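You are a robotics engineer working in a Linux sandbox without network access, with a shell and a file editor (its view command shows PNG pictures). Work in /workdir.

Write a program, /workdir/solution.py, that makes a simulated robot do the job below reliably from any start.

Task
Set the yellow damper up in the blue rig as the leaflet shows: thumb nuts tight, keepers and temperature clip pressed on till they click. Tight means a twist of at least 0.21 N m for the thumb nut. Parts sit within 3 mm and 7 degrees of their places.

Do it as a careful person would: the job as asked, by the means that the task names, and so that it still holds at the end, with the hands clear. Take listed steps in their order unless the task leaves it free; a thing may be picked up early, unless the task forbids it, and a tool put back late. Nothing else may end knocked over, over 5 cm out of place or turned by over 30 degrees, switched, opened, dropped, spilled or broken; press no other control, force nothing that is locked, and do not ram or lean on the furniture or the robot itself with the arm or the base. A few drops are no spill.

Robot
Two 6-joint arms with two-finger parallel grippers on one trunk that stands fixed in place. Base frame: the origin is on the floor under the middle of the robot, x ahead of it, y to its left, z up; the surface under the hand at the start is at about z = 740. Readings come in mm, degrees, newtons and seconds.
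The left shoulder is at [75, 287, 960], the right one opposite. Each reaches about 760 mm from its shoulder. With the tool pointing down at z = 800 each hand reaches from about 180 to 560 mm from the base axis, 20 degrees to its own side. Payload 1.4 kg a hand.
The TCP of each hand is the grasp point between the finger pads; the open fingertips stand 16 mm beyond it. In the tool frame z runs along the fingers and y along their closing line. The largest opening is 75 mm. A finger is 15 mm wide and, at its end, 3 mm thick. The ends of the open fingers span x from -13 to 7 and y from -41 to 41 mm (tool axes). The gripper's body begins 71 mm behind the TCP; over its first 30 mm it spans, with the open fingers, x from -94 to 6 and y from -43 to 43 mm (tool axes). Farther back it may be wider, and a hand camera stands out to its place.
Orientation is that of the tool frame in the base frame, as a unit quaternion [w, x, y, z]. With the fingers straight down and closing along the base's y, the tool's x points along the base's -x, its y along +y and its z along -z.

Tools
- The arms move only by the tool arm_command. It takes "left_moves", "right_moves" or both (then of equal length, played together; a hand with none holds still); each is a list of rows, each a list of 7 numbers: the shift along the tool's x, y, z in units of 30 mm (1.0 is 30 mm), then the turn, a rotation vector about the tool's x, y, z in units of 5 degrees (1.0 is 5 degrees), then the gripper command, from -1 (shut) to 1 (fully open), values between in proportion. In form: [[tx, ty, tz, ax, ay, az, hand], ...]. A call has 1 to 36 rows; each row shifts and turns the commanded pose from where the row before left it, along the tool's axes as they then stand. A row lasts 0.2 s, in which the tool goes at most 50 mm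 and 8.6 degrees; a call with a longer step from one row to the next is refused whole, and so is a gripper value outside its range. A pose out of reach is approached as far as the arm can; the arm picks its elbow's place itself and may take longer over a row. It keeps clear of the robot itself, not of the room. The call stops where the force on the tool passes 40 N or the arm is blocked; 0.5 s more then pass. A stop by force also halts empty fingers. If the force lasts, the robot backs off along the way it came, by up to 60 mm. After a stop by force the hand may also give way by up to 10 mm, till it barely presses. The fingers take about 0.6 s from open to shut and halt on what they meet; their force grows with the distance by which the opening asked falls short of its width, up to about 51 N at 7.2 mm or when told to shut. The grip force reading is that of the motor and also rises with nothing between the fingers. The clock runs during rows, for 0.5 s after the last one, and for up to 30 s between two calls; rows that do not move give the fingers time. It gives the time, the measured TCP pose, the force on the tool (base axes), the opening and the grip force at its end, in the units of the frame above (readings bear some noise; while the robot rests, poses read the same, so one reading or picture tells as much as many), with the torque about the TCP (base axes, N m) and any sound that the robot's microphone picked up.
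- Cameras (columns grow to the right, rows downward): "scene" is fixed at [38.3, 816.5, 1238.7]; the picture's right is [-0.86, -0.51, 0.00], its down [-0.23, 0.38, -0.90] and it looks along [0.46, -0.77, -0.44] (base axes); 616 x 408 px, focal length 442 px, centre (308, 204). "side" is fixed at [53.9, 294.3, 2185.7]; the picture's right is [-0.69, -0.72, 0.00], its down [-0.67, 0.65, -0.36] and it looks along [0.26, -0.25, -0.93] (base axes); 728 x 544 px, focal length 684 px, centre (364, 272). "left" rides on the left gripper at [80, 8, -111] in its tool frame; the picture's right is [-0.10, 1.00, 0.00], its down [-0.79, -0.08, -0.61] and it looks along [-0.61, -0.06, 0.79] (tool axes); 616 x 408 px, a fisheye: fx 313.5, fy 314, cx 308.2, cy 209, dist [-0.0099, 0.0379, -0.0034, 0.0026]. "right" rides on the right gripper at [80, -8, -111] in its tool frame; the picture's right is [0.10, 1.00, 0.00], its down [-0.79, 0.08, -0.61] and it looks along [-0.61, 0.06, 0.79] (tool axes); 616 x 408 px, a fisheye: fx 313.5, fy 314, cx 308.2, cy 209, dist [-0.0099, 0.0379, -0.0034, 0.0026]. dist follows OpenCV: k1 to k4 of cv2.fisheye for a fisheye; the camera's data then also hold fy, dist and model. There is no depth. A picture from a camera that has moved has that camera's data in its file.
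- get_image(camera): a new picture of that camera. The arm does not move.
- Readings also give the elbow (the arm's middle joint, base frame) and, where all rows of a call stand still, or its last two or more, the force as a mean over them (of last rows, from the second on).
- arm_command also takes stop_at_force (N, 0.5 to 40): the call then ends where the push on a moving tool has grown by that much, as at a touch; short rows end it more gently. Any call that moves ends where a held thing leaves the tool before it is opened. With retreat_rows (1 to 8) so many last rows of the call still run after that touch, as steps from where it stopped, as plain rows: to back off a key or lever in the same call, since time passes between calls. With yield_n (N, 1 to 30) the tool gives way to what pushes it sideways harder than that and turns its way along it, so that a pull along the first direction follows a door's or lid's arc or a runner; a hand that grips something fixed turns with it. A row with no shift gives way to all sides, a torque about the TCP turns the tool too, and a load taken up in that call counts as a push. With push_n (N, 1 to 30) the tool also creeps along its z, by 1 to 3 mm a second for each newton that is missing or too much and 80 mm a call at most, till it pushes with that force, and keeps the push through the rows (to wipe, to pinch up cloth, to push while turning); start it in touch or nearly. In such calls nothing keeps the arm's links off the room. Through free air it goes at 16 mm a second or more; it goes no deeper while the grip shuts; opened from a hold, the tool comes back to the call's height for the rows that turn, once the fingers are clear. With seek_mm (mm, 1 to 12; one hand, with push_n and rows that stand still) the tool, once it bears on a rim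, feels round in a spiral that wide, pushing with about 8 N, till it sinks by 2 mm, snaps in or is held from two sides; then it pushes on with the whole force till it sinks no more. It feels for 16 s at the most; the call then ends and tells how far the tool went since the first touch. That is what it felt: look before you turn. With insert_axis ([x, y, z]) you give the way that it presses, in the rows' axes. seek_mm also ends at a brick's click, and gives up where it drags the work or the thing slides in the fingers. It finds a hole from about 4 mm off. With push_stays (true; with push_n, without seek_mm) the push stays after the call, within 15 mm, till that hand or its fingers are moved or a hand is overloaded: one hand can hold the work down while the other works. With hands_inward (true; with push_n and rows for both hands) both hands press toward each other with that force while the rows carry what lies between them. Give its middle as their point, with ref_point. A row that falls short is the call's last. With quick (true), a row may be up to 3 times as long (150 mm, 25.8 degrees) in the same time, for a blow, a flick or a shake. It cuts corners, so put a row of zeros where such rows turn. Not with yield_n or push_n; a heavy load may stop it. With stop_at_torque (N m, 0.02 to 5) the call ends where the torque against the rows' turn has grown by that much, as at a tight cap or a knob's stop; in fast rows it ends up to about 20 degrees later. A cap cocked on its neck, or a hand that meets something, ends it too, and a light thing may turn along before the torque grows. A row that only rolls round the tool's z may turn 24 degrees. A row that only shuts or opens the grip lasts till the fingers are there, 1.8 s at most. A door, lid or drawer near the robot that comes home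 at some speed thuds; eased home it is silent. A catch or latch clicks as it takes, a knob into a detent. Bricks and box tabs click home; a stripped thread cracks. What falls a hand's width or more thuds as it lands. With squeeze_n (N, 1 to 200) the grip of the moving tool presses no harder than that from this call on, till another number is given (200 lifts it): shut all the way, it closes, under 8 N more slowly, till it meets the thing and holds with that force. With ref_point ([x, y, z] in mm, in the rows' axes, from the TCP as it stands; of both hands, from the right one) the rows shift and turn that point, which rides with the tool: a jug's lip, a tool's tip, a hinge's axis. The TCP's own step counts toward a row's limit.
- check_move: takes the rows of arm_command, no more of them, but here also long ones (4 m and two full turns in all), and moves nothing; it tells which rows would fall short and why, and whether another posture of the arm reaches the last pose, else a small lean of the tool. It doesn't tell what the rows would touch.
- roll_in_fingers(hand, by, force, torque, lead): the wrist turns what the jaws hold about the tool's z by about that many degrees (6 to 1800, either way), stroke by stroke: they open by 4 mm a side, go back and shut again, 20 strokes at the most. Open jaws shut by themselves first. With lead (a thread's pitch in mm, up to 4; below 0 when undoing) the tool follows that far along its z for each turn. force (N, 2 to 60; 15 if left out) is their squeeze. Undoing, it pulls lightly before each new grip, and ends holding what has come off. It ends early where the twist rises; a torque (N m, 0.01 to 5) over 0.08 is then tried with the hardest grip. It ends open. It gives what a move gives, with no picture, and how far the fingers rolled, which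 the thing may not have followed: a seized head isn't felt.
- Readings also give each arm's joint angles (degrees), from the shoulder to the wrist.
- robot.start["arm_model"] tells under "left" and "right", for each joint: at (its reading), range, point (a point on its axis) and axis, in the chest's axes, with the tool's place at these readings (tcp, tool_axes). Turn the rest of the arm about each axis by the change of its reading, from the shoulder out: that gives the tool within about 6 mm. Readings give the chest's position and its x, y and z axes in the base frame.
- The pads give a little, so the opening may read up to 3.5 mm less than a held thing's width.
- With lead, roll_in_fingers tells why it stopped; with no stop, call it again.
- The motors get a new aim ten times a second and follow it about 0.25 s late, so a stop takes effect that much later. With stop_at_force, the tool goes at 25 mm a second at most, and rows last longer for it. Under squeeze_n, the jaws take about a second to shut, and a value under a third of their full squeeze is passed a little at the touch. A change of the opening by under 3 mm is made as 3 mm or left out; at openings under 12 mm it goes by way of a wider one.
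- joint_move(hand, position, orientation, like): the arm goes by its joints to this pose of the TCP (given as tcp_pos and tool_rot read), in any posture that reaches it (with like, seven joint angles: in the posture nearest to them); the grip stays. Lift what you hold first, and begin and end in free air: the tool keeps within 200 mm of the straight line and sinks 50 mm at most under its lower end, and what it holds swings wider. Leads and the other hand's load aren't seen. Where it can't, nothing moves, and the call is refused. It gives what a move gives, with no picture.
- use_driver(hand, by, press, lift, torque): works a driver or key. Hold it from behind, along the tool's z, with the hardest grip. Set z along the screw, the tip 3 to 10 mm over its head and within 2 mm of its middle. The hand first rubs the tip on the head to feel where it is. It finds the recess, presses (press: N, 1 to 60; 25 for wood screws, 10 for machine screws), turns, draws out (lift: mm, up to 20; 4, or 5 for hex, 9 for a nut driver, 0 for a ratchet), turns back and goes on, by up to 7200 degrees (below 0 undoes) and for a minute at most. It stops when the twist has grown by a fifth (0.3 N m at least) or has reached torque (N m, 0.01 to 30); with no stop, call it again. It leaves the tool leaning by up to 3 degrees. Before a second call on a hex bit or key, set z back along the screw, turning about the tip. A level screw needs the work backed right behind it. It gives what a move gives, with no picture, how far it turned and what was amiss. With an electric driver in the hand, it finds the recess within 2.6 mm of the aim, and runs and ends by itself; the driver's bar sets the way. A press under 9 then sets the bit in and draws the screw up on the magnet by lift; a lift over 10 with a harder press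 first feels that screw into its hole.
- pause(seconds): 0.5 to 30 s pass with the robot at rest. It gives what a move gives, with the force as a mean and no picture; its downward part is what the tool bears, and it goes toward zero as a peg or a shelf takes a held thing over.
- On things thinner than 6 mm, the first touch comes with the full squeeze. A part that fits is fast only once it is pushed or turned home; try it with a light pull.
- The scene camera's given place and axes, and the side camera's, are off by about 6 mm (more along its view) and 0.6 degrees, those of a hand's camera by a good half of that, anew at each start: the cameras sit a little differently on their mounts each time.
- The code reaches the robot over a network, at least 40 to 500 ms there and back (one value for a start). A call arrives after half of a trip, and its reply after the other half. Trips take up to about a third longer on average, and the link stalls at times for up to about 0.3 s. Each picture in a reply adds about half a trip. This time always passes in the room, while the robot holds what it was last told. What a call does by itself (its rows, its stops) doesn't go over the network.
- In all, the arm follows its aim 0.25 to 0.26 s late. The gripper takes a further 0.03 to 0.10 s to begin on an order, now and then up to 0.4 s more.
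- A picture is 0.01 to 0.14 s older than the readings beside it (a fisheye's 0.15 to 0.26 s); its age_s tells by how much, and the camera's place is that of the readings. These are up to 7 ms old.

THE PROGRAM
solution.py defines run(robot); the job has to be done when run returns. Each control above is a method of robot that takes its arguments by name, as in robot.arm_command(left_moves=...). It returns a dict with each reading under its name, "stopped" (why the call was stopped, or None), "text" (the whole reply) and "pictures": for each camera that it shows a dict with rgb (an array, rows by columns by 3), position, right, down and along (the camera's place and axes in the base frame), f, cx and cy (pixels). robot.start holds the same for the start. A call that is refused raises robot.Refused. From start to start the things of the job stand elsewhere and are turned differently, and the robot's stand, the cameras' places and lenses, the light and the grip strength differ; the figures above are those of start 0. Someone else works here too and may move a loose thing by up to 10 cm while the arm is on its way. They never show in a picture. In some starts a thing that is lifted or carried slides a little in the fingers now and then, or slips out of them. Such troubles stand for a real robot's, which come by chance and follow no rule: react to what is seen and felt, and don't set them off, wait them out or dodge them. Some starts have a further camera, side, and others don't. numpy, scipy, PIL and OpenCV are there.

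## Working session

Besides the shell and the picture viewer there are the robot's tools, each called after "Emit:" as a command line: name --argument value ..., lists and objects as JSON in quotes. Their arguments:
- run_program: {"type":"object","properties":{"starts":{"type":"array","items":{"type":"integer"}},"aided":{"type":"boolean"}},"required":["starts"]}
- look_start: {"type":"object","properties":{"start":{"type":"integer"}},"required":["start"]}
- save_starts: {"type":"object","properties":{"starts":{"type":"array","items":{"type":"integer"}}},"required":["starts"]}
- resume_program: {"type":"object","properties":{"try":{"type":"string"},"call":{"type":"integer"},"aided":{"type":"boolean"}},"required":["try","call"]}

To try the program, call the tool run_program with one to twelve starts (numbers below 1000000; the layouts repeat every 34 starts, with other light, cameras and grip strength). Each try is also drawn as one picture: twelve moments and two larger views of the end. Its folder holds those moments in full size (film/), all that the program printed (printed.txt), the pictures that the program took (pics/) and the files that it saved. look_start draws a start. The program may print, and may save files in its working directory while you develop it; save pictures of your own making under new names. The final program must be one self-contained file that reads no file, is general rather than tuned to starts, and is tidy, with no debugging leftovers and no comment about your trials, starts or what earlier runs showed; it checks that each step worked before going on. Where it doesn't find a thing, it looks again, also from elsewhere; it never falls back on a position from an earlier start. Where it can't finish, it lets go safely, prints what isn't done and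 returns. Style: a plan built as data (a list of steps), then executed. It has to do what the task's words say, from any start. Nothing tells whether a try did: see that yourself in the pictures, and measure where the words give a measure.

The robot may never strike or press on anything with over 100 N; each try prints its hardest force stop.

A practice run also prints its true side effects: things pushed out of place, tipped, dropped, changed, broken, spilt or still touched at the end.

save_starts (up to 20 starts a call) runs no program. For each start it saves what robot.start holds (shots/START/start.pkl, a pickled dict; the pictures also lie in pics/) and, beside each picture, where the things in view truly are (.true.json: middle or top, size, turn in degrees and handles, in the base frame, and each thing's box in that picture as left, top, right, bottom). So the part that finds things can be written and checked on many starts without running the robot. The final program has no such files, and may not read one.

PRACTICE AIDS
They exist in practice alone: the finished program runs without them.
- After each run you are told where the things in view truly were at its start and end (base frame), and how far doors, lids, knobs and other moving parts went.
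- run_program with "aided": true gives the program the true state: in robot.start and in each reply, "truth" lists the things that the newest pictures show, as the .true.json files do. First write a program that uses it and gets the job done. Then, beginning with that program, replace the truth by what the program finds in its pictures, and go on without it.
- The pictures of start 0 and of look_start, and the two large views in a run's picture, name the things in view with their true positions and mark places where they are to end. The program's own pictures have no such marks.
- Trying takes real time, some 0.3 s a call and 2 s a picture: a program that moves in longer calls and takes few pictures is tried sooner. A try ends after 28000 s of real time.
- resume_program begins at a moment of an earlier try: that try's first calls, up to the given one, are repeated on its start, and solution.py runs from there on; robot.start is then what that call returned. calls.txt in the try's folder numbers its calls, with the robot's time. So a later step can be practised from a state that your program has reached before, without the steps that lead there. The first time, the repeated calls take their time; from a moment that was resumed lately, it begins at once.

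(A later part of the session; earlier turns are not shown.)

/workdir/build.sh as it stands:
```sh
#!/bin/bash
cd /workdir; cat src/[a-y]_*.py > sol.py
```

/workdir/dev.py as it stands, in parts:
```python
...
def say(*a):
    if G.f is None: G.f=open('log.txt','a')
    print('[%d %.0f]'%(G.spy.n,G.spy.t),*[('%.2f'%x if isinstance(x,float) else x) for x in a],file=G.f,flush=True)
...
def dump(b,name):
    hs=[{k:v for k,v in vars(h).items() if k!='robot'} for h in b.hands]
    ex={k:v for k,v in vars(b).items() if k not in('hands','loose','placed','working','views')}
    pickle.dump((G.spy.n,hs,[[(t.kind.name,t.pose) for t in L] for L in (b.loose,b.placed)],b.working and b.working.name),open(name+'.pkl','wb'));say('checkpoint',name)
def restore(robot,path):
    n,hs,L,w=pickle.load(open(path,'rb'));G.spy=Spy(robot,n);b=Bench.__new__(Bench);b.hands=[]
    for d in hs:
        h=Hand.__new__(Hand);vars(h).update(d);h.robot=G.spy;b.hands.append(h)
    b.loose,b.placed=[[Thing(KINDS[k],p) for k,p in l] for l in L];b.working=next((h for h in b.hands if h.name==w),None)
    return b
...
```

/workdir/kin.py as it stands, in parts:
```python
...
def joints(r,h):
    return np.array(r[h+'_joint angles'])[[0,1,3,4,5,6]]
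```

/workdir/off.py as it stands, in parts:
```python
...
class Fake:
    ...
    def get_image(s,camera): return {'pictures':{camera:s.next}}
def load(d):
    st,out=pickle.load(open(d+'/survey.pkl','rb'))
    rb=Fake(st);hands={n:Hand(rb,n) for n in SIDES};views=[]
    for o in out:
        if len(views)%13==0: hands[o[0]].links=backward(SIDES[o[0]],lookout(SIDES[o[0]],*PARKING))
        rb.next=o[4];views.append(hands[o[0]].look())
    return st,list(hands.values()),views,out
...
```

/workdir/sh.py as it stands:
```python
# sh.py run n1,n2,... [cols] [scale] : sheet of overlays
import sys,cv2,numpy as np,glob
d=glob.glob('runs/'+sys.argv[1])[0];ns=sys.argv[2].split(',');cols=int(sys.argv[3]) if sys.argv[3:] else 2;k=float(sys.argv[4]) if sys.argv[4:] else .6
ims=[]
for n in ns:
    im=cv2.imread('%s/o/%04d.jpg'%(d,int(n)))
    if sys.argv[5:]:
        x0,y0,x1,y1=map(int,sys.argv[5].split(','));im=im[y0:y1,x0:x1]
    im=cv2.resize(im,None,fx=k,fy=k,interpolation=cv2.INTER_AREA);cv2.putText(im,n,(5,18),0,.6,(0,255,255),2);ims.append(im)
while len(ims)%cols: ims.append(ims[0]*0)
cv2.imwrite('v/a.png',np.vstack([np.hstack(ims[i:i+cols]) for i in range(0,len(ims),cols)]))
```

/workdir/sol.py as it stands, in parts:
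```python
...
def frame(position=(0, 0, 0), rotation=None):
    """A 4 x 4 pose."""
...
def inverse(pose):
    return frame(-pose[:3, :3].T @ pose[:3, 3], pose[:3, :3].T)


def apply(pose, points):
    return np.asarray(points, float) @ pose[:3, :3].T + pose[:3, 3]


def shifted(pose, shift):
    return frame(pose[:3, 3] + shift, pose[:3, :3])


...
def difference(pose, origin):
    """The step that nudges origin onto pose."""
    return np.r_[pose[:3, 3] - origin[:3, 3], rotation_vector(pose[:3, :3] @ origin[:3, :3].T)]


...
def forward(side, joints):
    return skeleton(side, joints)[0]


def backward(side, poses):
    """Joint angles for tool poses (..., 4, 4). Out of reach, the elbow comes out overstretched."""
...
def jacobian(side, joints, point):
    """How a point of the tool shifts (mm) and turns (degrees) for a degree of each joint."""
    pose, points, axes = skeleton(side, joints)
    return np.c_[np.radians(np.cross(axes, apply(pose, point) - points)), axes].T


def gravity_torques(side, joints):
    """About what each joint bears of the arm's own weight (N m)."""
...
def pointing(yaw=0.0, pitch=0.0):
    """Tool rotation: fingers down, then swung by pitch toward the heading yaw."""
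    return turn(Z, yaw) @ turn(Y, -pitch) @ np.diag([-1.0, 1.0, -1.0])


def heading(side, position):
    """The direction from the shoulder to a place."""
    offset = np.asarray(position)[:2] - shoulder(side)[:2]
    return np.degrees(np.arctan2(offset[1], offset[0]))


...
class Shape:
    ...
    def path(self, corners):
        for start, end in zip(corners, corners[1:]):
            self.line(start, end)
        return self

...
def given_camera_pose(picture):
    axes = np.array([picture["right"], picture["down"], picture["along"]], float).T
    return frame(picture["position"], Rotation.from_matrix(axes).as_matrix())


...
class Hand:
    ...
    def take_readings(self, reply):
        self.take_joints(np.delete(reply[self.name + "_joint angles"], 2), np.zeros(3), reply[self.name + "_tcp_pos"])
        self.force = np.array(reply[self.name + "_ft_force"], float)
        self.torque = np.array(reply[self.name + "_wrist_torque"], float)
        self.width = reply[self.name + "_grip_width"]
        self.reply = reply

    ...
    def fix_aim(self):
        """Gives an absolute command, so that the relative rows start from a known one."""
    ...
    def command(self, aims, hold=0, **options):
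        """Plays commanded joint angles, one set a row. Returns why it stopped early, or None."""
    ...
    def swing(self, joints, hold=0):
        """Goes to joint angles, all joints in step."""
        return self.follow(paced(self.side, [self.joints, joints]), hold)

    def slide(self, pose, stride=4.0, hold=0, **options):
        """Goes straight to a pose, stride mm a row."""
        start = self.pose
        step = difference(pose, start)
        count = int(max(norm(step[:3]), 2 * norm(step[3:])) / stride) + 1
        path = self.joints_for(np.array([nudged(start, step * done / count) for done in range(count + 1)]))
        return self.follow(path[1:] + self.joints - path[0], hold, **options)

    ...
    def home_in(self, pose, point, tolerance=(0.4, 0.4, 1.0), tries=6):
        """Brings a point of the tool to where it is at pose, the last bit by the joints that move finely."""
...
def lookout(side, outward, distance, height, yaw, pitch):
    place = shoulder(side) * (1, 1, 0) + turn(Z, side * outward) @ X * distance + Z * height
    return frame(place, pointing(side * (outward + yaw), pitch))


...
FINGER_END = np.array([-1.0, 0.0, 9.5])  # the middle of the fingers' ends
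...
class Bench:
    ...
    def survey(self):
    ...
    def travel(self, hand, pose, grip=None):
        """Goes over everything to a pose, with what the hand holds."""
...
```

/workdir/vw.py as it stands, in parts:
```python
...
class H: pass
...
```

```bash
cd /workdir && cat > t3.py <<'E'
from off import *
for d in sorted(glob.glob('runs/01[5-8]*/rec.pkl')):
    f=open(d,'rb');R=[]
    try:
        while 1:
            r=pickle.load(f)
            if np.abs(r[2]-r[3]).max()<4: R.append(r)
    except EOFError: pass
    for side in (1,-1):
        S=[r for r in R if r[1]==side]
        if len(S)<20: continue
        D=np.array([r[2]-r[3] for r in S]);DR=np.array([r[6] for r in S]);Q=np.array([r[3] for r in S]);mv=np.r_[np.ones((1,6)),np.abs(np.diff(Q,axis=0))]>.15
        up=[D[(DR[:,j]>.95)&mv[:,j],j] for j in range(6)];dn=[D[(DR[:,j]<-.95)&mv[:,j],j] for j in range(6)]
        print(d[5:16],side,'half',np.array([(np.median(u)-np.median(v))/2 for u,v in zip(up,dn)]),'mid',np.array([(np.median(u)+np.median(v))/2 for u,v in zip(up,dn)]),'sd',np.array([np.std(np.r_[u-u.mean(),v-v.mean()]) for u,v in zip(up,dn)]))
        G=gravity_torques(side,Q);j=1;m=(np.abs(DR[:,j])>.95)&mv[:,j]
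        A=np.c_[np.ones(m.sum()),G[m,j],DR[m,j],DR[m,j]*np.abs(G[m,j])];c=np.linalg.lstsq(A,D[m,j],rcond=None)[0];print('     J2 fit',c.round(3),np.std(D[m,j]-A@c).round(2),'G',G[:,1].min().round(1),G[:,1].max().round(1))
E
OMP_NUM_THREADS=1 python t3.py
```

```text
016_start0/ 1 half [0.39 1.54 0.99 0.85 0.73 0.6 ] mid [-0.11 -0.33 -0.02 -0.3  -0.05 -0.2 ] sd [0.13 0.45 0.5  0.65 0.25 0.18]
     J2 fit [ 0.09 -0.02  0.79  0.06] 0.45 G 7.4 11.2
017_start17 1 half [0.3  1.19 0.78 0.68 0.81 0.75] mid [-0.06 -0.12 -0.16  0.09 -0.03 -0.15] sd [0.17 0.28 0.37 0.33 0.25 0.22]
     J2 fit [-0.26  0.    0.6   0.07] 0.23 G 2.4 12.6
017_start17 -1 half [0.44 1.03 0.85 0.74 0.76 0.63] mid [ 0.08 -0.04 -0.2   0.22 -0.01  0.05] sd [0.15 0.35 0.42 0.36 0.22 0.21]
     J2 fit [-0.59  0.06  0.44  0.07] 0.26 G 2.9 12.6
017_start27 1 half [0.3  1.13 0.82 0.75 0.74 0.54] mid [ 0.02  0.05 -0.2  -0.13  0.03  0.01] sd [0.13 0.28 0.25 0.35 0.21 0.19]
     J2 fit [ 0.27 -0.04  0.42  0.1 ] 0.17 G 3.4 12.6
017_start27 -1 half [0.37 1.2  0.74 0.58 0.75 0.69] mid [-0.    0.02  0.04 -0.16 -0.01  0.02] sd [0.17 0.31 0.26 0.36 0.25 0.25]
     J2 fit [-0.   -0.    0.58  0.07] 0.25 G 3.7 13.1
017_start3/ 1 half [0.41 1.15 0.81 0.74 0.69 0.68] mid [ 0.1  -0.19 -0.17  0.14 -0.05  0.01] sd [0.12 0.29 0.22 0.32 0.19 0.19]
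     J2 fit [-0.12 -0.02  0.51  0.09] 0.18 G 2.7 12.5
017_start8/ 1 half [0.38 1.21 0.78 0.63 0.69 0.6 ] mid [ 0.    0.06 -0.37 -0.01  0.   -0.04] sd [0.13 0.35 0.51 0.37 0.24 0.18]
     J2 fit [-0.01  0.01  0.45  0.09] 0.25 G 3.4 13.2
017_start8/ -1 half [0.38 1.12 0.72 0.66 0.72 0.74] mid [ 0.12 -0.24 -0.03 -0.01  0.04  0.15] sd [0.21 0.37 0.43 0.44 0.25 0.27]
     J2 fit [-0.32  0.    0.5   0.09] 0.25 G 3.0 13.6
018_start0/ 1 half [0.42 1.43 0.83 0.75 0.73 0.59] mid [-0.09 -0.48 -0.04 -0.13 -0.01 -0.1 ] sd [0.09 0.63 0.44 0.51 0.4  0.16]
     J2 fit [ 0.6  -0.12  0.91  0.06] 0.58 G 3.8 13.3
018_start0/ -1 half [0.41 1.33 0.82 0.75 0.76 0.51] mid [ 0.01 -0.35  0.07 -0.29 -0.05  0.04] sd [0.12 0.37 0.29 0.32 0.17 0.2 ]
     J2 fit [ 0.37 -0.07  0.61  0.07] 0.28 G 3.8 12.5
```

```bash
cd /workdir && python sh.py 018_start0 197,211,195,182 2 0.6; python vw.py 018_start0 "(515.5,-22.5)" | grep -v base | tail -22
```

```text
121 held spacer [-1.04  0.77 -1.74 -0.    0.41  0.  ] sup 0.81 eye [-108.   41.   88.]
124 held spacer [-0.49  0.12  1.07 -0.    0.11  1.  ] sup 0.76 eye [-109.   44.   85.]
131 after spacer [-0.03  0.89  1.19 -0.    0.31  0.  ] sup 0.53 eye [-107.   41.  114.]
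134 pick look spacer [ 1.37 -1.36 -0.    0.    0.    0.  ] sup 0.73 eye [-116.  -44.  119.]
142 held spacer [-0.94 -0.77  0.79  0.    0.93  1.  ] sup 0.71 eye [-114.  -40.   92.]
145 held spacer [-1.51 -1.37  0.73  0.    0.62  1.  ] sup 0.73 eye [-115.  -41.   91.]
155 held spacer [ 0.15 -0.39  1.66  0.    0.23  1.  ] sup 0.75 eye [-117.  -42.   88.]
164 after spacer [0.15 0.35 0.11 0.   0.46 0.  ] sup 0.61 eye [-115.  -41.  122.]
168 pick look damper [ 0.95 -1.28 -0.   -0.02  0.    0.  ] sup 0.63 eye [  8. 162. 105.]
174 held damper [ 2.35 -0.8   1.37 -0.39  1.8   2.  ] sup 0.61 eye [  8. 158.  79.]
182 held damper [1.57 0.21 2.66 0.17 0.13 1.  ] sup 0.61 eye [ 13. 160.  76.]
195 after damper [-5.03  3.27  3.86  1.81  0.37  0.  ] sup 0.36 eye [ 31. 145. 129.]
197 pick look bush [-2.39  3.49  0.5  -0.    0.    0.  ] sup 0.47 eye [-108.   74.  106.]
211 held bush [-2.1   3.45 -0.68  0.    1.28  1.  ] sup 0.64 eye [-53. 121.  71.]
214 held bush [-1.57  4.92 -0.37 -0.    0.52  1.  ] sup 0.65 eye [-55. 122.  67.]
222 held bush [-0.39  2.44  3.36  0.    1.    2.  ] sup 0.67 eye [-57. 123.  63.]
228 held bush [ 0.82  3.16 -0.39  0.    0.05  1.  ] sup 0.66 eye [-57. 123.  68.]
238 held bush [2.07 3.39 1.47 0.   0.69 1.  ] sup 0.66 eye [-56. 122.  66.]
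244 held bush [0.78 3.43 0.77 0.   0.15 1.  ] sup 0.66 eye [-55. 123.  67.]
249 held bush [1.05 3.23 0.72 0.   0.59 1.  ] sup 0.67 eye [-57. 123.  66.]
257 held bush [-0.32  3.18  0.64 -0.    0.41  1.  ] sup 0.66 eye [-55. 123.  67.]
267 held bush [0.68 3.8  1.07 0.   0.68 1.  ] sup 0.65 eye [-58. 122.  66.]
```

View /workdir/v/a.png

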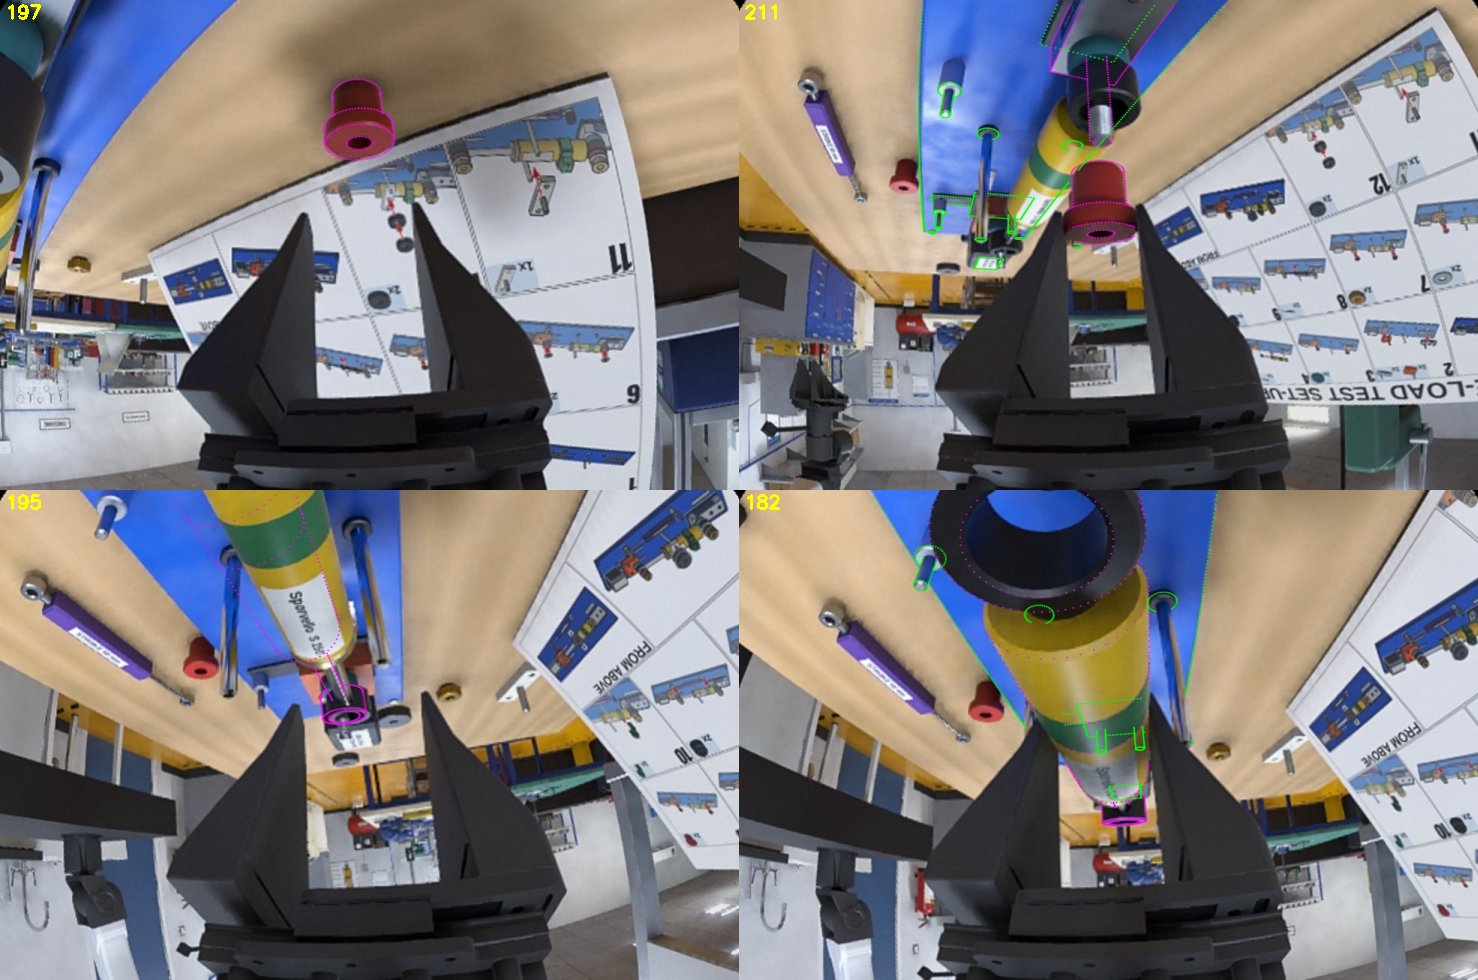

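```bash
cd /workdir && cat > t4.py <<'E'
from vw import *
import re
d='runs/018_start0';_,hs,L,w=pickle.load(open(d+'/c0.pkl','rb'));H={x['name']:x for x in hs}
calls={}
for l in open(d+'/calls.log'):
    m=re.match(r'(\d+) (\w+) ([\d.]+) (\w+) (\[.*?\])',l);calls[int(m[1])]=(m[4],np.array(eval(m[5])))
fs=sorted(glob.glob(d+'/pics/*.json'),key=lambda f:int(f.split('/')[-1].split('_')[0]))
fs=[f for f in fs if not f.split('/')[-1].startswith('000') and 'true' not in f]
ns=[n for n in range(1,max(calls)) if n not in calls]
print(len(fs),len(ns))
for f,n in zip(fs,ns):
    p=json.load(open(f));name=f.split('_')[-1][:-5];t=(given_camera_pose(p)@inverse(H[name]['given_mount']))[:3,3]
    print(n,name[0],(t-calls[n-1][1]).round(1),p['age_s'],end=' | ')
E
OMP_NUM_THREADS=1 python t4.py; python sh.py 018_start0 197 1 4 500,100,700,290; cp v/a.png v/b.png;  python sh.py 018_start0 211 1 4 500,240,700,430; python -c "
import cv2,numpy as np;cv2.imwrite('/workdir/v/a.png',np.hstack([cv2.imread('/workdir/v/b.png'),cv2.imread('/workdir/v/a.png')]))"
```

```text
57 57
6 l [ 0.1 -0.   0.4] 0.246 | 8 l [-0.3  0.1  0.3] 0.235 | 10 l [ 0.3 -0.3  0.3] 0.225 | 12 l [ 0.7 -1.5  0.7] 0.25 | 14 l [0.3 0.1 0.3] 0.238 | 16 l [0.6 0.  0.4] 0.239 | 18 l [-0.2  0.2  0.4] 0.25 | 20 l [-1.2 -0.7  0.4] 0.229 | 22 l [-1.2 -0.6  0.3] 0.25 | 24 l [-1.1 -0.8  0.5] 0.234 | 26 l [-0.8 -0.3  0.5] 0.234 | 28 l [-0.9 -0.2  0.6] 0.251 | 30 l [-1.1 -0.6  0.4] 0.241 | 33 r [ 0.7 -0.   0.3] 0.21 | 35 r [-0.5 -0.6  0.1] 0.179 | 37 r [0.3 0.6 0.1] 0.204 | 39 r [-0.1  1.6  0.1] 0.181 | 41 r [0.4 0.8 0.9] 0.189 | 43 r [0.4 0.3 0.5] 0.209 | 45 r [ 0.1 -0.4  0.6] 0.184 | 47 r [-1.  -0.7  0.7] 0.189 | 49 r [-1.7 -0.4  0.2] 0.205 | 51 r [-1.7  0.1  0.1] 0.201 | 53 r [-1.1 -0.5  0.3] 0.193 | 55 r [-1.  -0.6  0.9] 0.206 |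 57 r [-1.5 -0.5  0.3] 0.2 | 60 l [-0.2  0.1  0.5] 0.232 | 74 l [ 0.3 -0.   0.3] 0.226 | 77 l [0.2 0.2 0.4] 0.231 | 90 l [-0.4  0.4  0.2] 0.233 | 93 r [-0.5 -0.6  0.2] 0.194 | 102 r [ 0.1  1.8 -0. ] 0.205 | 104 r [0.4 1.6 0.1] 0.183 | 111 r [-0.2  1.6  0.6] 0.182 | 114 l [-0.6 -0.   0.4] 0.247 | 121 l [-0.4  0.1  0.3] 0.252 | 124 l [0.3 0.1 0.3] 0.24 | 131 l [-0.5  0.6  0.3] 0.237 | 134 r [1.  0.2 0.6] 0.182 | 142 r [0.1 0.1 0.3] 0.209 | 145 r [ 0.3 -0.3  0.3] 0.197 | 155 r [-0.7 -0.6  0.7] 0.21 | 164 r [-0.1 -0.2  0.2] 0.202 | 168 l [ 0.9 -0.9  0.4] 0.24 | 174 l [ 0.8 -0.7 -0.3] 0.232 | 182 l [ 1.1 -1.1  0.6] 0.238 | 195 l [ 1.  -0.9  1.1] 0.242 | 197 l [-0.7  0.4 -1.3] 0.226 | 211 l [ 0.8 -0.   0.5] 0.251 | 214 l [ 0.7 -0.4  0.2] 0.249 | 222 l [ 0.1 -0.1  0.4] 0.246 | 228 l [-0.4 -0.2  0.7] 0.231 | 238 l [ 0.5 -0.3  0.5] 0.241 | 244 l [ 0.7 -0.2  0.5] 0.24 | 249 l [ 1.2 -0.4  1.6] 0.23 | 257 l [ 0.  -0.5  0.1] 0.247 | 267 l [ 0.7 -0.2  0.9] 0.248 | 
```

View /workdir/v/a.png

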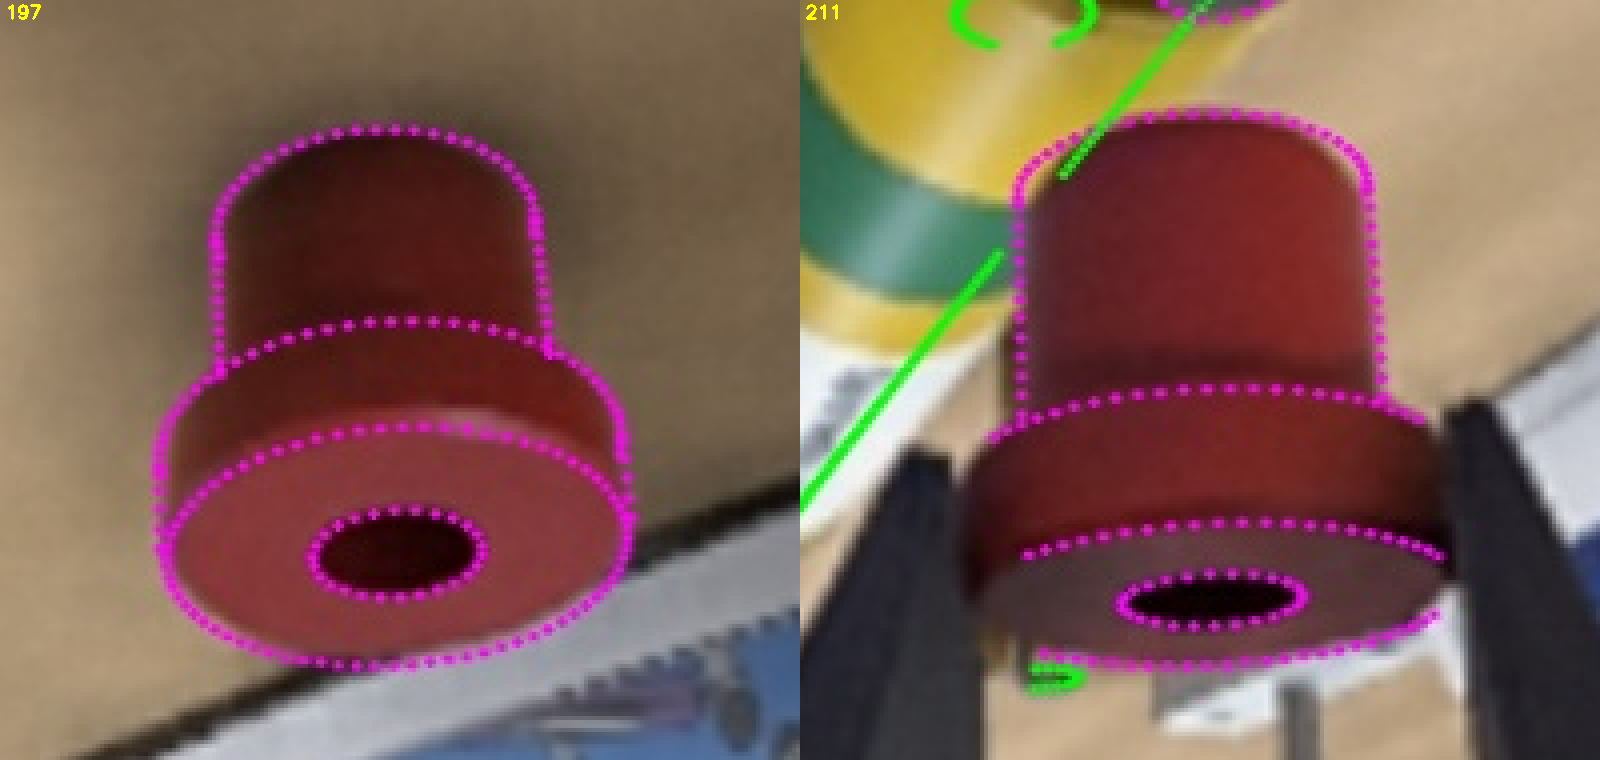

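```bash
cd /workdir && cat > t4.py <<'E'
from off import *
for d in sorted(glob.glob('runs/008*')):
    st,out=pickle.load(open(d+'/survey.pkl','rb'))
    if d.endswith('start0'): print([type(x) for x in out[0]],[x if not isinstance(x,dict) else list(x) for x in out[0]])
    break
E
OMP_NUM_THREADS=1 python t4.py
```

```text
[<class 'str'>, <class 'numpy.ndarray'>, <class 'numpy.ndarray'>, <class 'numpy.ndarray'>, <class 'dict'>, <class 'list'>] ['left', array([-30.1 ,  -9.29, 121.16,  58.38,  78.55, -49.12]), array([-29.65, -10.59, 122.21,  57.63,  77.75, -49.77]), array([-30.18,  -9.96, 121.73,  58.14,  78.5 , -49.15]), ['position', 'right', 'down', 'along', 'f', 'cx', 'cy', 'fy', 'dist', 'model', 'age_s', 'rgb'], [{'name': 'load cell', 'centre': [594.0, 312.0, 775.0], 'size': [98.0, 36.0, 71.0], 'yaw': -65.0, 'tilt': 0, 'foot_top_z': [740.0, 811.0]}, {'name': 'crosshead block', 'centre': [373.0, -368.0, 775.0], 'size': [59.0, 56.0, 71.0], 'yaw': 142.0, 'tilt': 0, 'foot_top_z': [740.0, 811.0]}, {'name': 'test damper', 'centre': [298.0, -68.0, 758.0], 'size': [284.0, 36.0, 36.0], 'yaw': -89.0, 'tilt': 0, 'foot_top_z': [740.0, 776.0]}, {'name': 'eye spacer', 'centre': [378.0, 448.0, 746.0], 'size': [30.0, 30.0, 12.0], 'yaw': 140.0, 'tilt': 0, 'foot_top_z': [740.0, 752.0]}, {'name': 'eye bush', 'centre': [646.0, 138.0, 753.0], 'size': [29.0, 29.0, 27.0], 'yaw': 30.0, 'tilt': 0, 'foot_top_z': [740.0, 767.0]}, {'name': 'eye washer', 'centre': [413.0, 335.0, 760.0], 'size': [32.0, 32.0, 3.0], 'yaw': -57.0, 'tilt': 0, 'foot_top_z': [759.0, 762.0]}, {'name': 'load weight', 'centre': [560.0, -331.0, 747.0], 'size': [50.0, 50.0, 14.0], 'yaw': 106.0, 'tilt': 0, 'foot_top_z': [740.0, 754.0]}, {'name': 'eye spacer', 'centre': [398.0, -213.0, 746.0], 'size': [30.0, 30.0, 12.0], 'yaw':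 -94.0, 'tilt': 0, 'foot_top_z': [740.0, 752.0]}, {'name': 'eye bush', 'centre': [413.0, -89.0, 753.0], 'size': [29.0, 29.0, 27.0], 'yaw': -24.0, 'tilt': 0, 'foot_top_z': [740.0, 767.0]}, {'name': 'eye washer', 'centre': [446.0, 285.0, 760.0], 'size': [32.0, 32.0, 3.0], 'yaw': -57.0, 'tilt': 0, 'foot_top_z': [759.0, 762.0]}, {'name': 'load weight', 'centre': [468.0, -519.0, 747.0], 'size': [50.0, 50.0, 14.0], 'yaw': 161.0, 'tilt': 0, 'foot_top_z': [740.0, 754.0]}, {'name': 'stroke sensor', 'centre': [350.0, -67.0, 748.0], 'size': [216.0, 16.0, 16.0], 'yaw': -88.0, 'tilt': 0, 'foot_top_z': [740.0, 756.0]}, {'name': 'load saddle', 'centre': [723.0, -280.0, 762.0], 'size': [26.0, 92.0, 45.0], 'yaw': 171.0, 'tilt': 0, 'foot_top_z': [740.0, 785.0]}, {'name': 'thumb nut', 'centre': [474.0, 434.0, 748.0], 'size': [30.0, 30.0, 16.0], 'yaw': 126.0, 'tilt': 0, 'foot_top_z': [740.0, 756.0]}, {'name': 'sensor keeper', 'centre': [339.0, 119.0, 747.0], 'size': [16.0, 16.0, 15.0], 'yaw': -66.0, 'tilt': 0, 'foot_top_z': [740.0, 755.0]}, {'name': 'thumb nut', 'centre': [629.0, -270.0, 748.0], 'size': [30.0, 30.0, 16.0], 'yaw': 53.0, 'tilt': 0, 'foot_top_z': [740.0, 756.0]}]]
```

```bash
cd /workdir && cat > solution.py <<'E'
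import sys; sys.path.insert(0,'/workdir')
from ex import *
def run(robot):
    b=restore(robot,'/workdir/runs/018_start0/c0.pkl');h=b.hands[0];R=G.spy;out=[]
    def rd(r): return dict(p=r['left_tcp_pos'],r=r['left_tool_rot'],q=r['left_joint angles'],F=r['left_ft_force'],T=r['left_wrist_torque'],t=r['time_s'])
    for place in [(25,400,930,0,10),(25,400,930,80,10),(25,400,930,-80,10),(0,560,920,0,40),(10,300,930,60,0),(10,300,930,-60,0)]:
        h.swing(backward(1,lookout(1,*place)));rs=[rd(h.reply)]
        for i in range(4): r=R.pause(seconds=0.5);rs.append(rd(r))
        h.take_readings(r)
        p=R.get_image(camera='left')['pictures']['left'];p.pop('rgb');out.append((rs,p))
    pickle.dump(out,open('A.pkl','wb'))
    K=np.array([80,80,80,10,10,10.]);out=[]
    b.working=h;h.opening=0
    for pitch,spot in ((10,(-50,520)),(32,(10,470))):
        P=frame((*spot,0),pointing(heading(1,apply(inverse(h.base),(*spot,0))),pitch))@frame((0,0,-18))
        b.travel(h,shifted(P,25*Z));h.slide(shifted(P,3*Z));h.home_in(shifted(P,3*Z),FINGER_END);h.slide(shifted(P,-4*Z),1,2,touching=True)
        q0=h.joints.copy();a0=h.aim.copy();J=np.degrees(jacobian(1,q0,(0,0,18))[:3])/1000
        for F in (0,4,8,12,16,20,25,30,15,0):
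            a=q0+np.degrees(J.T@(0,0,-F)/K)
            s=h.command(list(np.linspace(h.aim,a,4)[1:]),3)
            say(pitch,F,s,'aim-q',a-h.joints,'q-q0',h.joints-q0,'F',h.force,'T',h.torque,'tip',apply(h.pose,(0,0,18)));out.append((q0,a,h.joints,h.force,h.torque))
            if s: h.fix_aim();break
        h.slide(shifted(P,40*Z))
    pickle.dump(out,open('B.pkl','wb'))
E
./build.sh
```

```text
(no output)
```

Emit:
resume_program --try "018_start0" --call 58 --aided true

```text
start 0: the program ran to its end; ended at 258 s after 74 calls; force stops 0; side effects: none; picture: runs/019_start0/film.png
truly, at the start (base frame, mm): load cell middle [594.0, 312.0, 775.0], turned -65.0 degrees; crosshead block middle [373.0, -368.0, 775.0], turned 142.0 degrees; test damper middle [298.0, -68.0, 758.0], turned -89.0 degrees; eye spacer middle [378.0, 448.0, 746.0], turned 140.0 degrees; eye bush middle [646.0, 138.0, 753.0], turned 30.0 degrees; eye washer middle [413.0, 335.0, 760.0], turned -57.0 degrees; load weight middle [560.0, -331.0, 747.0], turned 106.0 degrees; eye spacer middle [398.0, -213.0, 746.0], turned -94.0 degrees; eye bush middle [413.0, -89.0, 753.0], turned -24.0 degrees; eye washer middle [446.0, 285.0, 760.0], turned -57.0 degrees; load weight middle [468.0, -519.0, 747.0], turned 161.0 degrees; stroke sensor middle [350.0, -67.0, 748.0], turned -88.0 degrees; load saddle middle [723.0, -280.0, 762.0], turned 171.0 degrees; thumb nut middle [474.0, 434.0, 748.0], turned 126.0 degrees; sensor keeper middle [339.0, 119.0, 747.0], turned -66.0 degrees; thumb nut middle [629.0, -270.0, 748.0], turned 53.0 degrees
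truly, at the end (base frame, mm): load cell middle [594.0, 312.0, 775.0], turned -65.0 degrees; crosshead block middle [373.0, -368.0, 775.0], turned 142.0 degrees; test damper middle [298.0, -68.0, 758.0], turned -89.0 degrees; eye spacer middle [378.0, 448.0, 746.0], turned 140.0 degrees; eye bush middle [646.0, 138.0, 753.0], turned 30.0 degrees; eye washer middle [413.0, 335.0, 760.0], turned -57.0 degrees; load weight middle [560.0, -331.0, 747.0], turned 106.0 degrees; eye spacer middle [398.0, -213.0, 746.0], turned -94.0 degrees; eye bush middle [413.0, -89.0, 753.0], turned -24.0 degrees; eye washer middle [446.0, 285.0, 760.0], turned -57.0 degrees; load weight middle [468.0, -519.0, 747.0], turned 161.0 degrees; stroke sensor middle [350.0, -67.0, 748.0], turned -88.0 degrees; load saddle middle [723.0, -280.0, 762.0], turned 171.0 degrees; thumb nut middle [474.0, 434.0, 748.0], turned 126.0 degrees; sensor keeper middle [339.0, 119.0, 747.0], turned -66.0 degrees; thumb nut middle [629.0, -270.0, 748.0], turned 53.0 degrees
```

```bash
cd /workdir && cat runs/019_start0/log.txt | cut -c1-250; cat > t4.py <<'E'
from off import *
out=pickle.load(open('runs/019_start0/A.pkl','rb'))
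for rs,p in out:
    for r in rs:
        q=np.delete(r['q'],2);w,x,y,z=r['r'];T=frame(r['p'],Rotation.from_quat([x,y,z,w]).as_matrix())
        print(r['t'],r['p'],q,'read-FK',difference(T,forward(1,q)))
    C=given_camera_pose(p);print('   mount by read',difference(inverse(T)@C,frame()),'by FK',difference(inverse(forward(1,q))@C,frame()))
E
OMP_NUM_THREADS=1 python t4.py
```

```text
[104 209] 10 0 None aim-q [-0.15  0.11 -0.07  0.03 -0.08 -0.  ] q-q0 [ 0.15 -0.11  0.07 -0.03  0.08  0.  ] F [-1.3 -0.9  0.7] T [ 0.02 -0.04 -0.01] tip [-49.89 519.48  -0.23]
[105 210] 10 4 None aim-q [-0.17  1.3   0.53 -0.04  0.   -0.03] q-q0 [ 0.17 -0.06  0.1  -0.02  0.08  0.01] F [-1.  -0.5  3.9] T [-0.01  0.    0.01] tip [-49.99 519.43  -0.3 ]
[106 212] 10 8 None aim-q [-0.12  2.45  1.14 -0.03  0.06 -0.14] q-q0 [ 0.12  0.02  0.12 -0.08  0.09  0.1 ] F [0.3 0.8 8.1] T [ 0.02  0.06 -0.01] tip [-49.96 519.45  -0.52]
[107 214] 10 12 None aim-q [-0.09  3.65  1.7  -0.04  0.13 -0.16] q-q0 [ 0.09  0.05  0.19 -0.14  0.1   0.1 ] F [ 2.3  1.8 12.9] T [-0.05  0.05  0.  ] tip [-50.26 519.3   -1.03]
[108 216] 10 16 None aim-q [-0.04  4.81  2.33 -0.11  0.22 -0.08] q-q0 [ 0.04  0.13  0.19 -0.12  0.08  0.  ] F [ 0.1  0.5 15. ] T [-0.01  0.03 -0.04] tip [-50.55 519.16  -1.64]
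[109 218] 10 20 None aim-q [-0.09  5.97  2.96 -0.18  0.22 -0.21] q-q0 [ 0.09  0.2   0.19 -0.11  0.17  0.11] F [ 0.6  0.4 19.4] T [-0.02  0.04 -0.03] tip [-50.79 519.06  -2.14]
[110 220] 10 25 None aim-q [-0.04  7.48  3.66 -0.23  0.29 -0.23] q-q0 [ 0.04  0.23  0.28 -0.13  0.18  0.1 ] F [ 0.8  0.1 23.1] T [0.   0.02 0.01] tip [-51.46 518.79  -2.75]
[111 221] 10 30 None aim-q [-0.09  8.99  4.09 -0.28  0.37 -0.15] q-q0 [ 0.09  0.27  0.64 -0.15  0.21 -0.  ] F [ 0.8  0.9 27.6] T [-0.03  0.04  0.05] tip [-53.68 517.79  -4.39]
[112 223] 10 15 None aim-q [-0.02  4.52  2.18 -0.1   0.2  -0.08] q-q0 [ 0.02  0.1   0.19 -0.11  0.09  0.  ] F [-1.3 -0.2 14.7] T [ 0.04 -0.02  0.  ] tip [-51.4 518.9  -2.8]
[113 225] 10 0 None aim-q [-0.11  0.12 -0.08  0.01 -0.1  -0.  ] q-q0 [ 0.11 -0.12  0.08 -0.01  0.1   0.  ] F [-1.6 -0.6  1.4] T [0.07 0.   0.01] tip [-49.99 519.59  -0.68]
[124 243] 32 0 None aim-q [ 0.12  0.17 -0.09 -0.01 -0.11  0.1 ] q-q0 [-0.12 -0.17  0.09  0.01  0.11 -0.1 ] F [-1.8 -1.   2.1] T [ 0.06 -0.03 -0.03] tip [  9.66 470.66   1.49]
[125 245] 32 4 None aim-q [ 0.08  1.46  0.69  2.08 -0.11 -0.02] q-q0 [-0.08 -0.11  0.13  0.12  0.19  0.  ] F [0.3 0.8 3.4] T [0.02 0.02 0.  ] tip [  8.91 470.71   1.13]
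[126 247] 32 8 None aim-q [ 0.13  2.73  1.5   4.24 -0.05 -0.02] q-q0 [-0.13 -0.04  0.14  0.16  0.21 -0.  ] F [1.2 0.3 6.9] T [ 0.01 -0.03 -0.01] tip [  8.68 470.7    1.03]
[127 249] 32 12 None aim-q [ 0.09  4.01  2.27  6.4   0.04 -0.04] q-q0 [-0.09  0.02  0.18  0.2   0.2   0.  ] F [ 0.4  0.2 11.3] T [-0.02 -0.04 -0.02] tip [  8.06 470.5    0.35]
[128 250] 32 16 None aim-q [ 0.08  5.29  3.05  8.19  0.03 -0.06] q-q0 [-0.08  0.08  0.22  0.62  0.29  0.  ] F [ 0.8  0.9 15.2] T [ 0.04 -0.06  0.03] tip [  5.84 470.05  -1.05]
[129 252] 32 20 None aim-q [ 0.13  6.55  3.55 10.37  0.09 -0.06] q-q0 [-0.13  0.17  0.53  0.63  0.31 -0.  ] F [ 0.1  0.6 18.3] T [ 0.04 -0.06  0.  ] tip [  3.31 469.3   -3.33]
[130 255] 32 25 stopped in row 6 (left hand): the arm was blocked (hand on something outside); the commanded pose is now the measured one aim-q [ 0.1   8.5   4.91 13.76  0.2   0.02] q-q0 [-0.1  -0.1   0.19 -0.01  0.3  -0.1 ] F [-0.7  0.7  5.9] T [ 0.
135.2 [424.2, 469.3, 932.4] [-25.   29.2  77.7  62.5  89.6  -1. ] read-FK [ 0.04 -0.07  0.06 -0.04 -0.03  0.03]
136.3 [424.5, 469.3, 932.5] [-24.9  29.2  77.7  62.5  89.6  -1. ] read-FK [ 0.05  0.56  0.16  0.1  -0.12  0.03]
137.5 [424.7, 469.2, 932.5] [-24.9  29.2  77.6  62.5  89.6  -1. ] read-FK [-0.16  0.27 -0.29  0.06 -0.03  0.03]
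138.6 [425.0, 469.1, 932.4] [-24.9  29.2  77.6  62.5  89.6  -1. ] read-FK [ 0.14  0.17 -0.39  0.06 -0.03  0.03]
139.8 [425.2, 469.1, 932.5] [-24.9  29.2  77.6  62.5  89.6  -1. ] read-FK [ 0.34  0.17 -0.29  0.06 -0.03  0.03]
   mount by read [  80.91    7.23 -111.18  -28.36  -31.35   91.7 ] by FK [  80.69    7.14 -110.76  -28.44  -31.35   91.69]
144.6 [417.7, 469.1, 926.7] [-27.2  29.3  78.5  71.3 100.   77.7] read-FK [-0.03  0.38 -0.4   0.02  0.06  0.04]
145.7 [417.7, 468.8, 926.2] [-27.2  29.3  78.7  71.3 100.   78.4] read-FK [ 0.27  0.36 -0.03  0.08 -0.06 -0.01]
146.9 [417.6, 468.9, 926.1] [-27.2  29.3  78.7  71.3 100.   78.4] read-FK [ 0.17  0.46 -0.13  0.08 -0.06 -0.01]
148.0 [417.5, 468.9, 926.1] [-27.3  29.3  78.7  71.3 100.1  78.4] read-FK [ 0.5  -0.43 -0.11 -0.01 -0.1  -0.11]
149.1 [417.4, 469.0, 926.0] [-27.3  29.3  78.7  71.3 100.1  78.4] read-FK [ 0.4  -0.33 -0.21 -0.02  0.05 -0.  ]
   mount by read [  81.06    8.58 -111.13  -28.39  -31.32   91.74] by FK [  81.49    8.19 -111.03  -28.43  -31.28   91.78]
157.2 [429.2, 470.9, 935.0] [-22.8  28.9  77.3  69.9  80.3 -77.4] read-FK [-0.17  0.11 -0.14  0.05  0.05  0.05]
158.3 [429.9, 471.0, 935.4] [-22.8  28.9  77.3  69.9  80.2 -78. ] read-FK [ 0.03  0.22  0.27 -0.05  0.08 -0.02]
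159.5 [430.1, 471.0, 935.6] [-22.8  28.9  77.3  69.9  80.2 -78. ] read-FK [ 0.23  0.22  0.47 -0.   -0.08 -0.01]
160.6 [430.2, 471.0, 935.7] [-22.8  28.9  77.2  69.9  80.2 -78. ] read-FK [-0.08  0.05  0.11 -0.03  0.01 -0.11]
161.7 [430.3, 470.9, 935.9] [-22.8  28.9  77.2  69.9  80.1 -78. ] read-FK [-0.1   0.22  0.34  0.01 -0.05 -0.1 ]
   mount by read [  79.32    7.14 -110.88  -28.41  -31.3    91.68] by FK [  79.53    7.29 -111.22  -28.43  -31.34   91.79]
165.8 [614.9, 300.8, 917.0] [ 0.  39.7 71.1 30.4 90.1 -0.3] read-FK [-0.36  0.28 -0.37 -0.01  0.15  0.14]
166.9 [615.6, 300.7, 917.6] [ 0.  39.7 71.1 30.3 90.2  0.3] read-FK [-0.03  0.35  0.03  0.03  0.    0.  ]
168.0 [615.7, 300.6, 917.7] [ 0.  39.7 71.1 30.3 90.2  0.3] read-FK [0.07 0.25 0.13 0.03 0.   0.  ]
169.2 [615.9, 300.5, 917.8] [ 0.  39.7 71.  30.3 90.3  0.3] read-FK [-0.16 -0.14 -0.41 -0.05  0.1  -0.06]
170.3 [616.0, 300.4, 917.8] [ 0.  39.7 71.  30.3 90.3  0.3] read-FK [-0.06 -0.24 -0.41 -0.05 -0.01 -0.06]
   mount by read [  80.59    6.73 -110.96  -28.42  -31.27   91.73] by FK [  80.9     6.66 -110.66  -28.36  -31.34   91.71]
174.9 [355.0, 351.7, 927.7] [-16.7  12.4 102.7  64.9  89.8  52.8] read-FK [-0.1   0.36 -0.37 -0.06  0.02  0.14]
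176.1 [354.2, 351.2, 928.3] [-16.8  12.3 102.8  65.1  89.7  53.2] read-FK [ 0.05  0.1  -0.03 -0.04  0.05  0.05]
177.2 [354.1, 351.2, 928.3] [-16.8  12.3 102.8  65.1  89.7  53.2] read-FK [-0.05  0.1  -0.03 -0.04  0.05  0.05]
178.3 [354.0, 351.2, 928.3] [-16.9  12.3 102.8  65.1  89.7  53.2] read-FK [-0.06 -0.41 -0.03 -0.04  0.05 -0.05]
179.5 [353.9, 351.2, 928.3] [-16.9  12.3 102.8  65.1  89.7  53.2] read-FK [-0.16 -0.41 -0.03 -0.04  0.05 -0.05]
   mount by read [  81.26    7.73 -110.92  -28.42  -31.32   91.72] by FK [  81.59    7.75 -110.97  -28.39  -31.27   91.79]
185.9 [357.2, 353.1, 932.0] [ -3.3  12.3 101.9  65.4  90.2 -53. ] read-FK [ 0.25  0.2   0.12  0.1  -0.01  0.01]
187.0 [357.7, 353.0, 932.1] [ -3.2  12.3 101.8  65.4  90.3 -53.6] read-FK [-0.18  0.   -0.24 -0.01  0.08 -0.02]
188.2 [357.6, 352.8, 932.3] [ -3.2  12.3 101.8  65.4  90.3 -53.6] read-FK [-0.28 -0.2  -0.04 -0.06 -0.02 -0.02]
189.3 [357.7, 352.8, 932.5] [ -3.2  12.3 101.8  65.4  90.3 -53.6] read-FK [-0.18 -0.2   0.16 -0.06 -0.02 -0.02]
190.5 [357.8, 352.7, 932.6] [ -3.2  12.3 101.8  65.4  90.3 -53.6] read-FK [-0.08 -0.3   0.26 -0.06 -0.02 -0.02]
   mount by read [  79.79    7.43 -111.09  -28.43  -31.34   91.72] by FK [  79.72    7.24 -111.27  -28.46  -31.4    91.71]
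```

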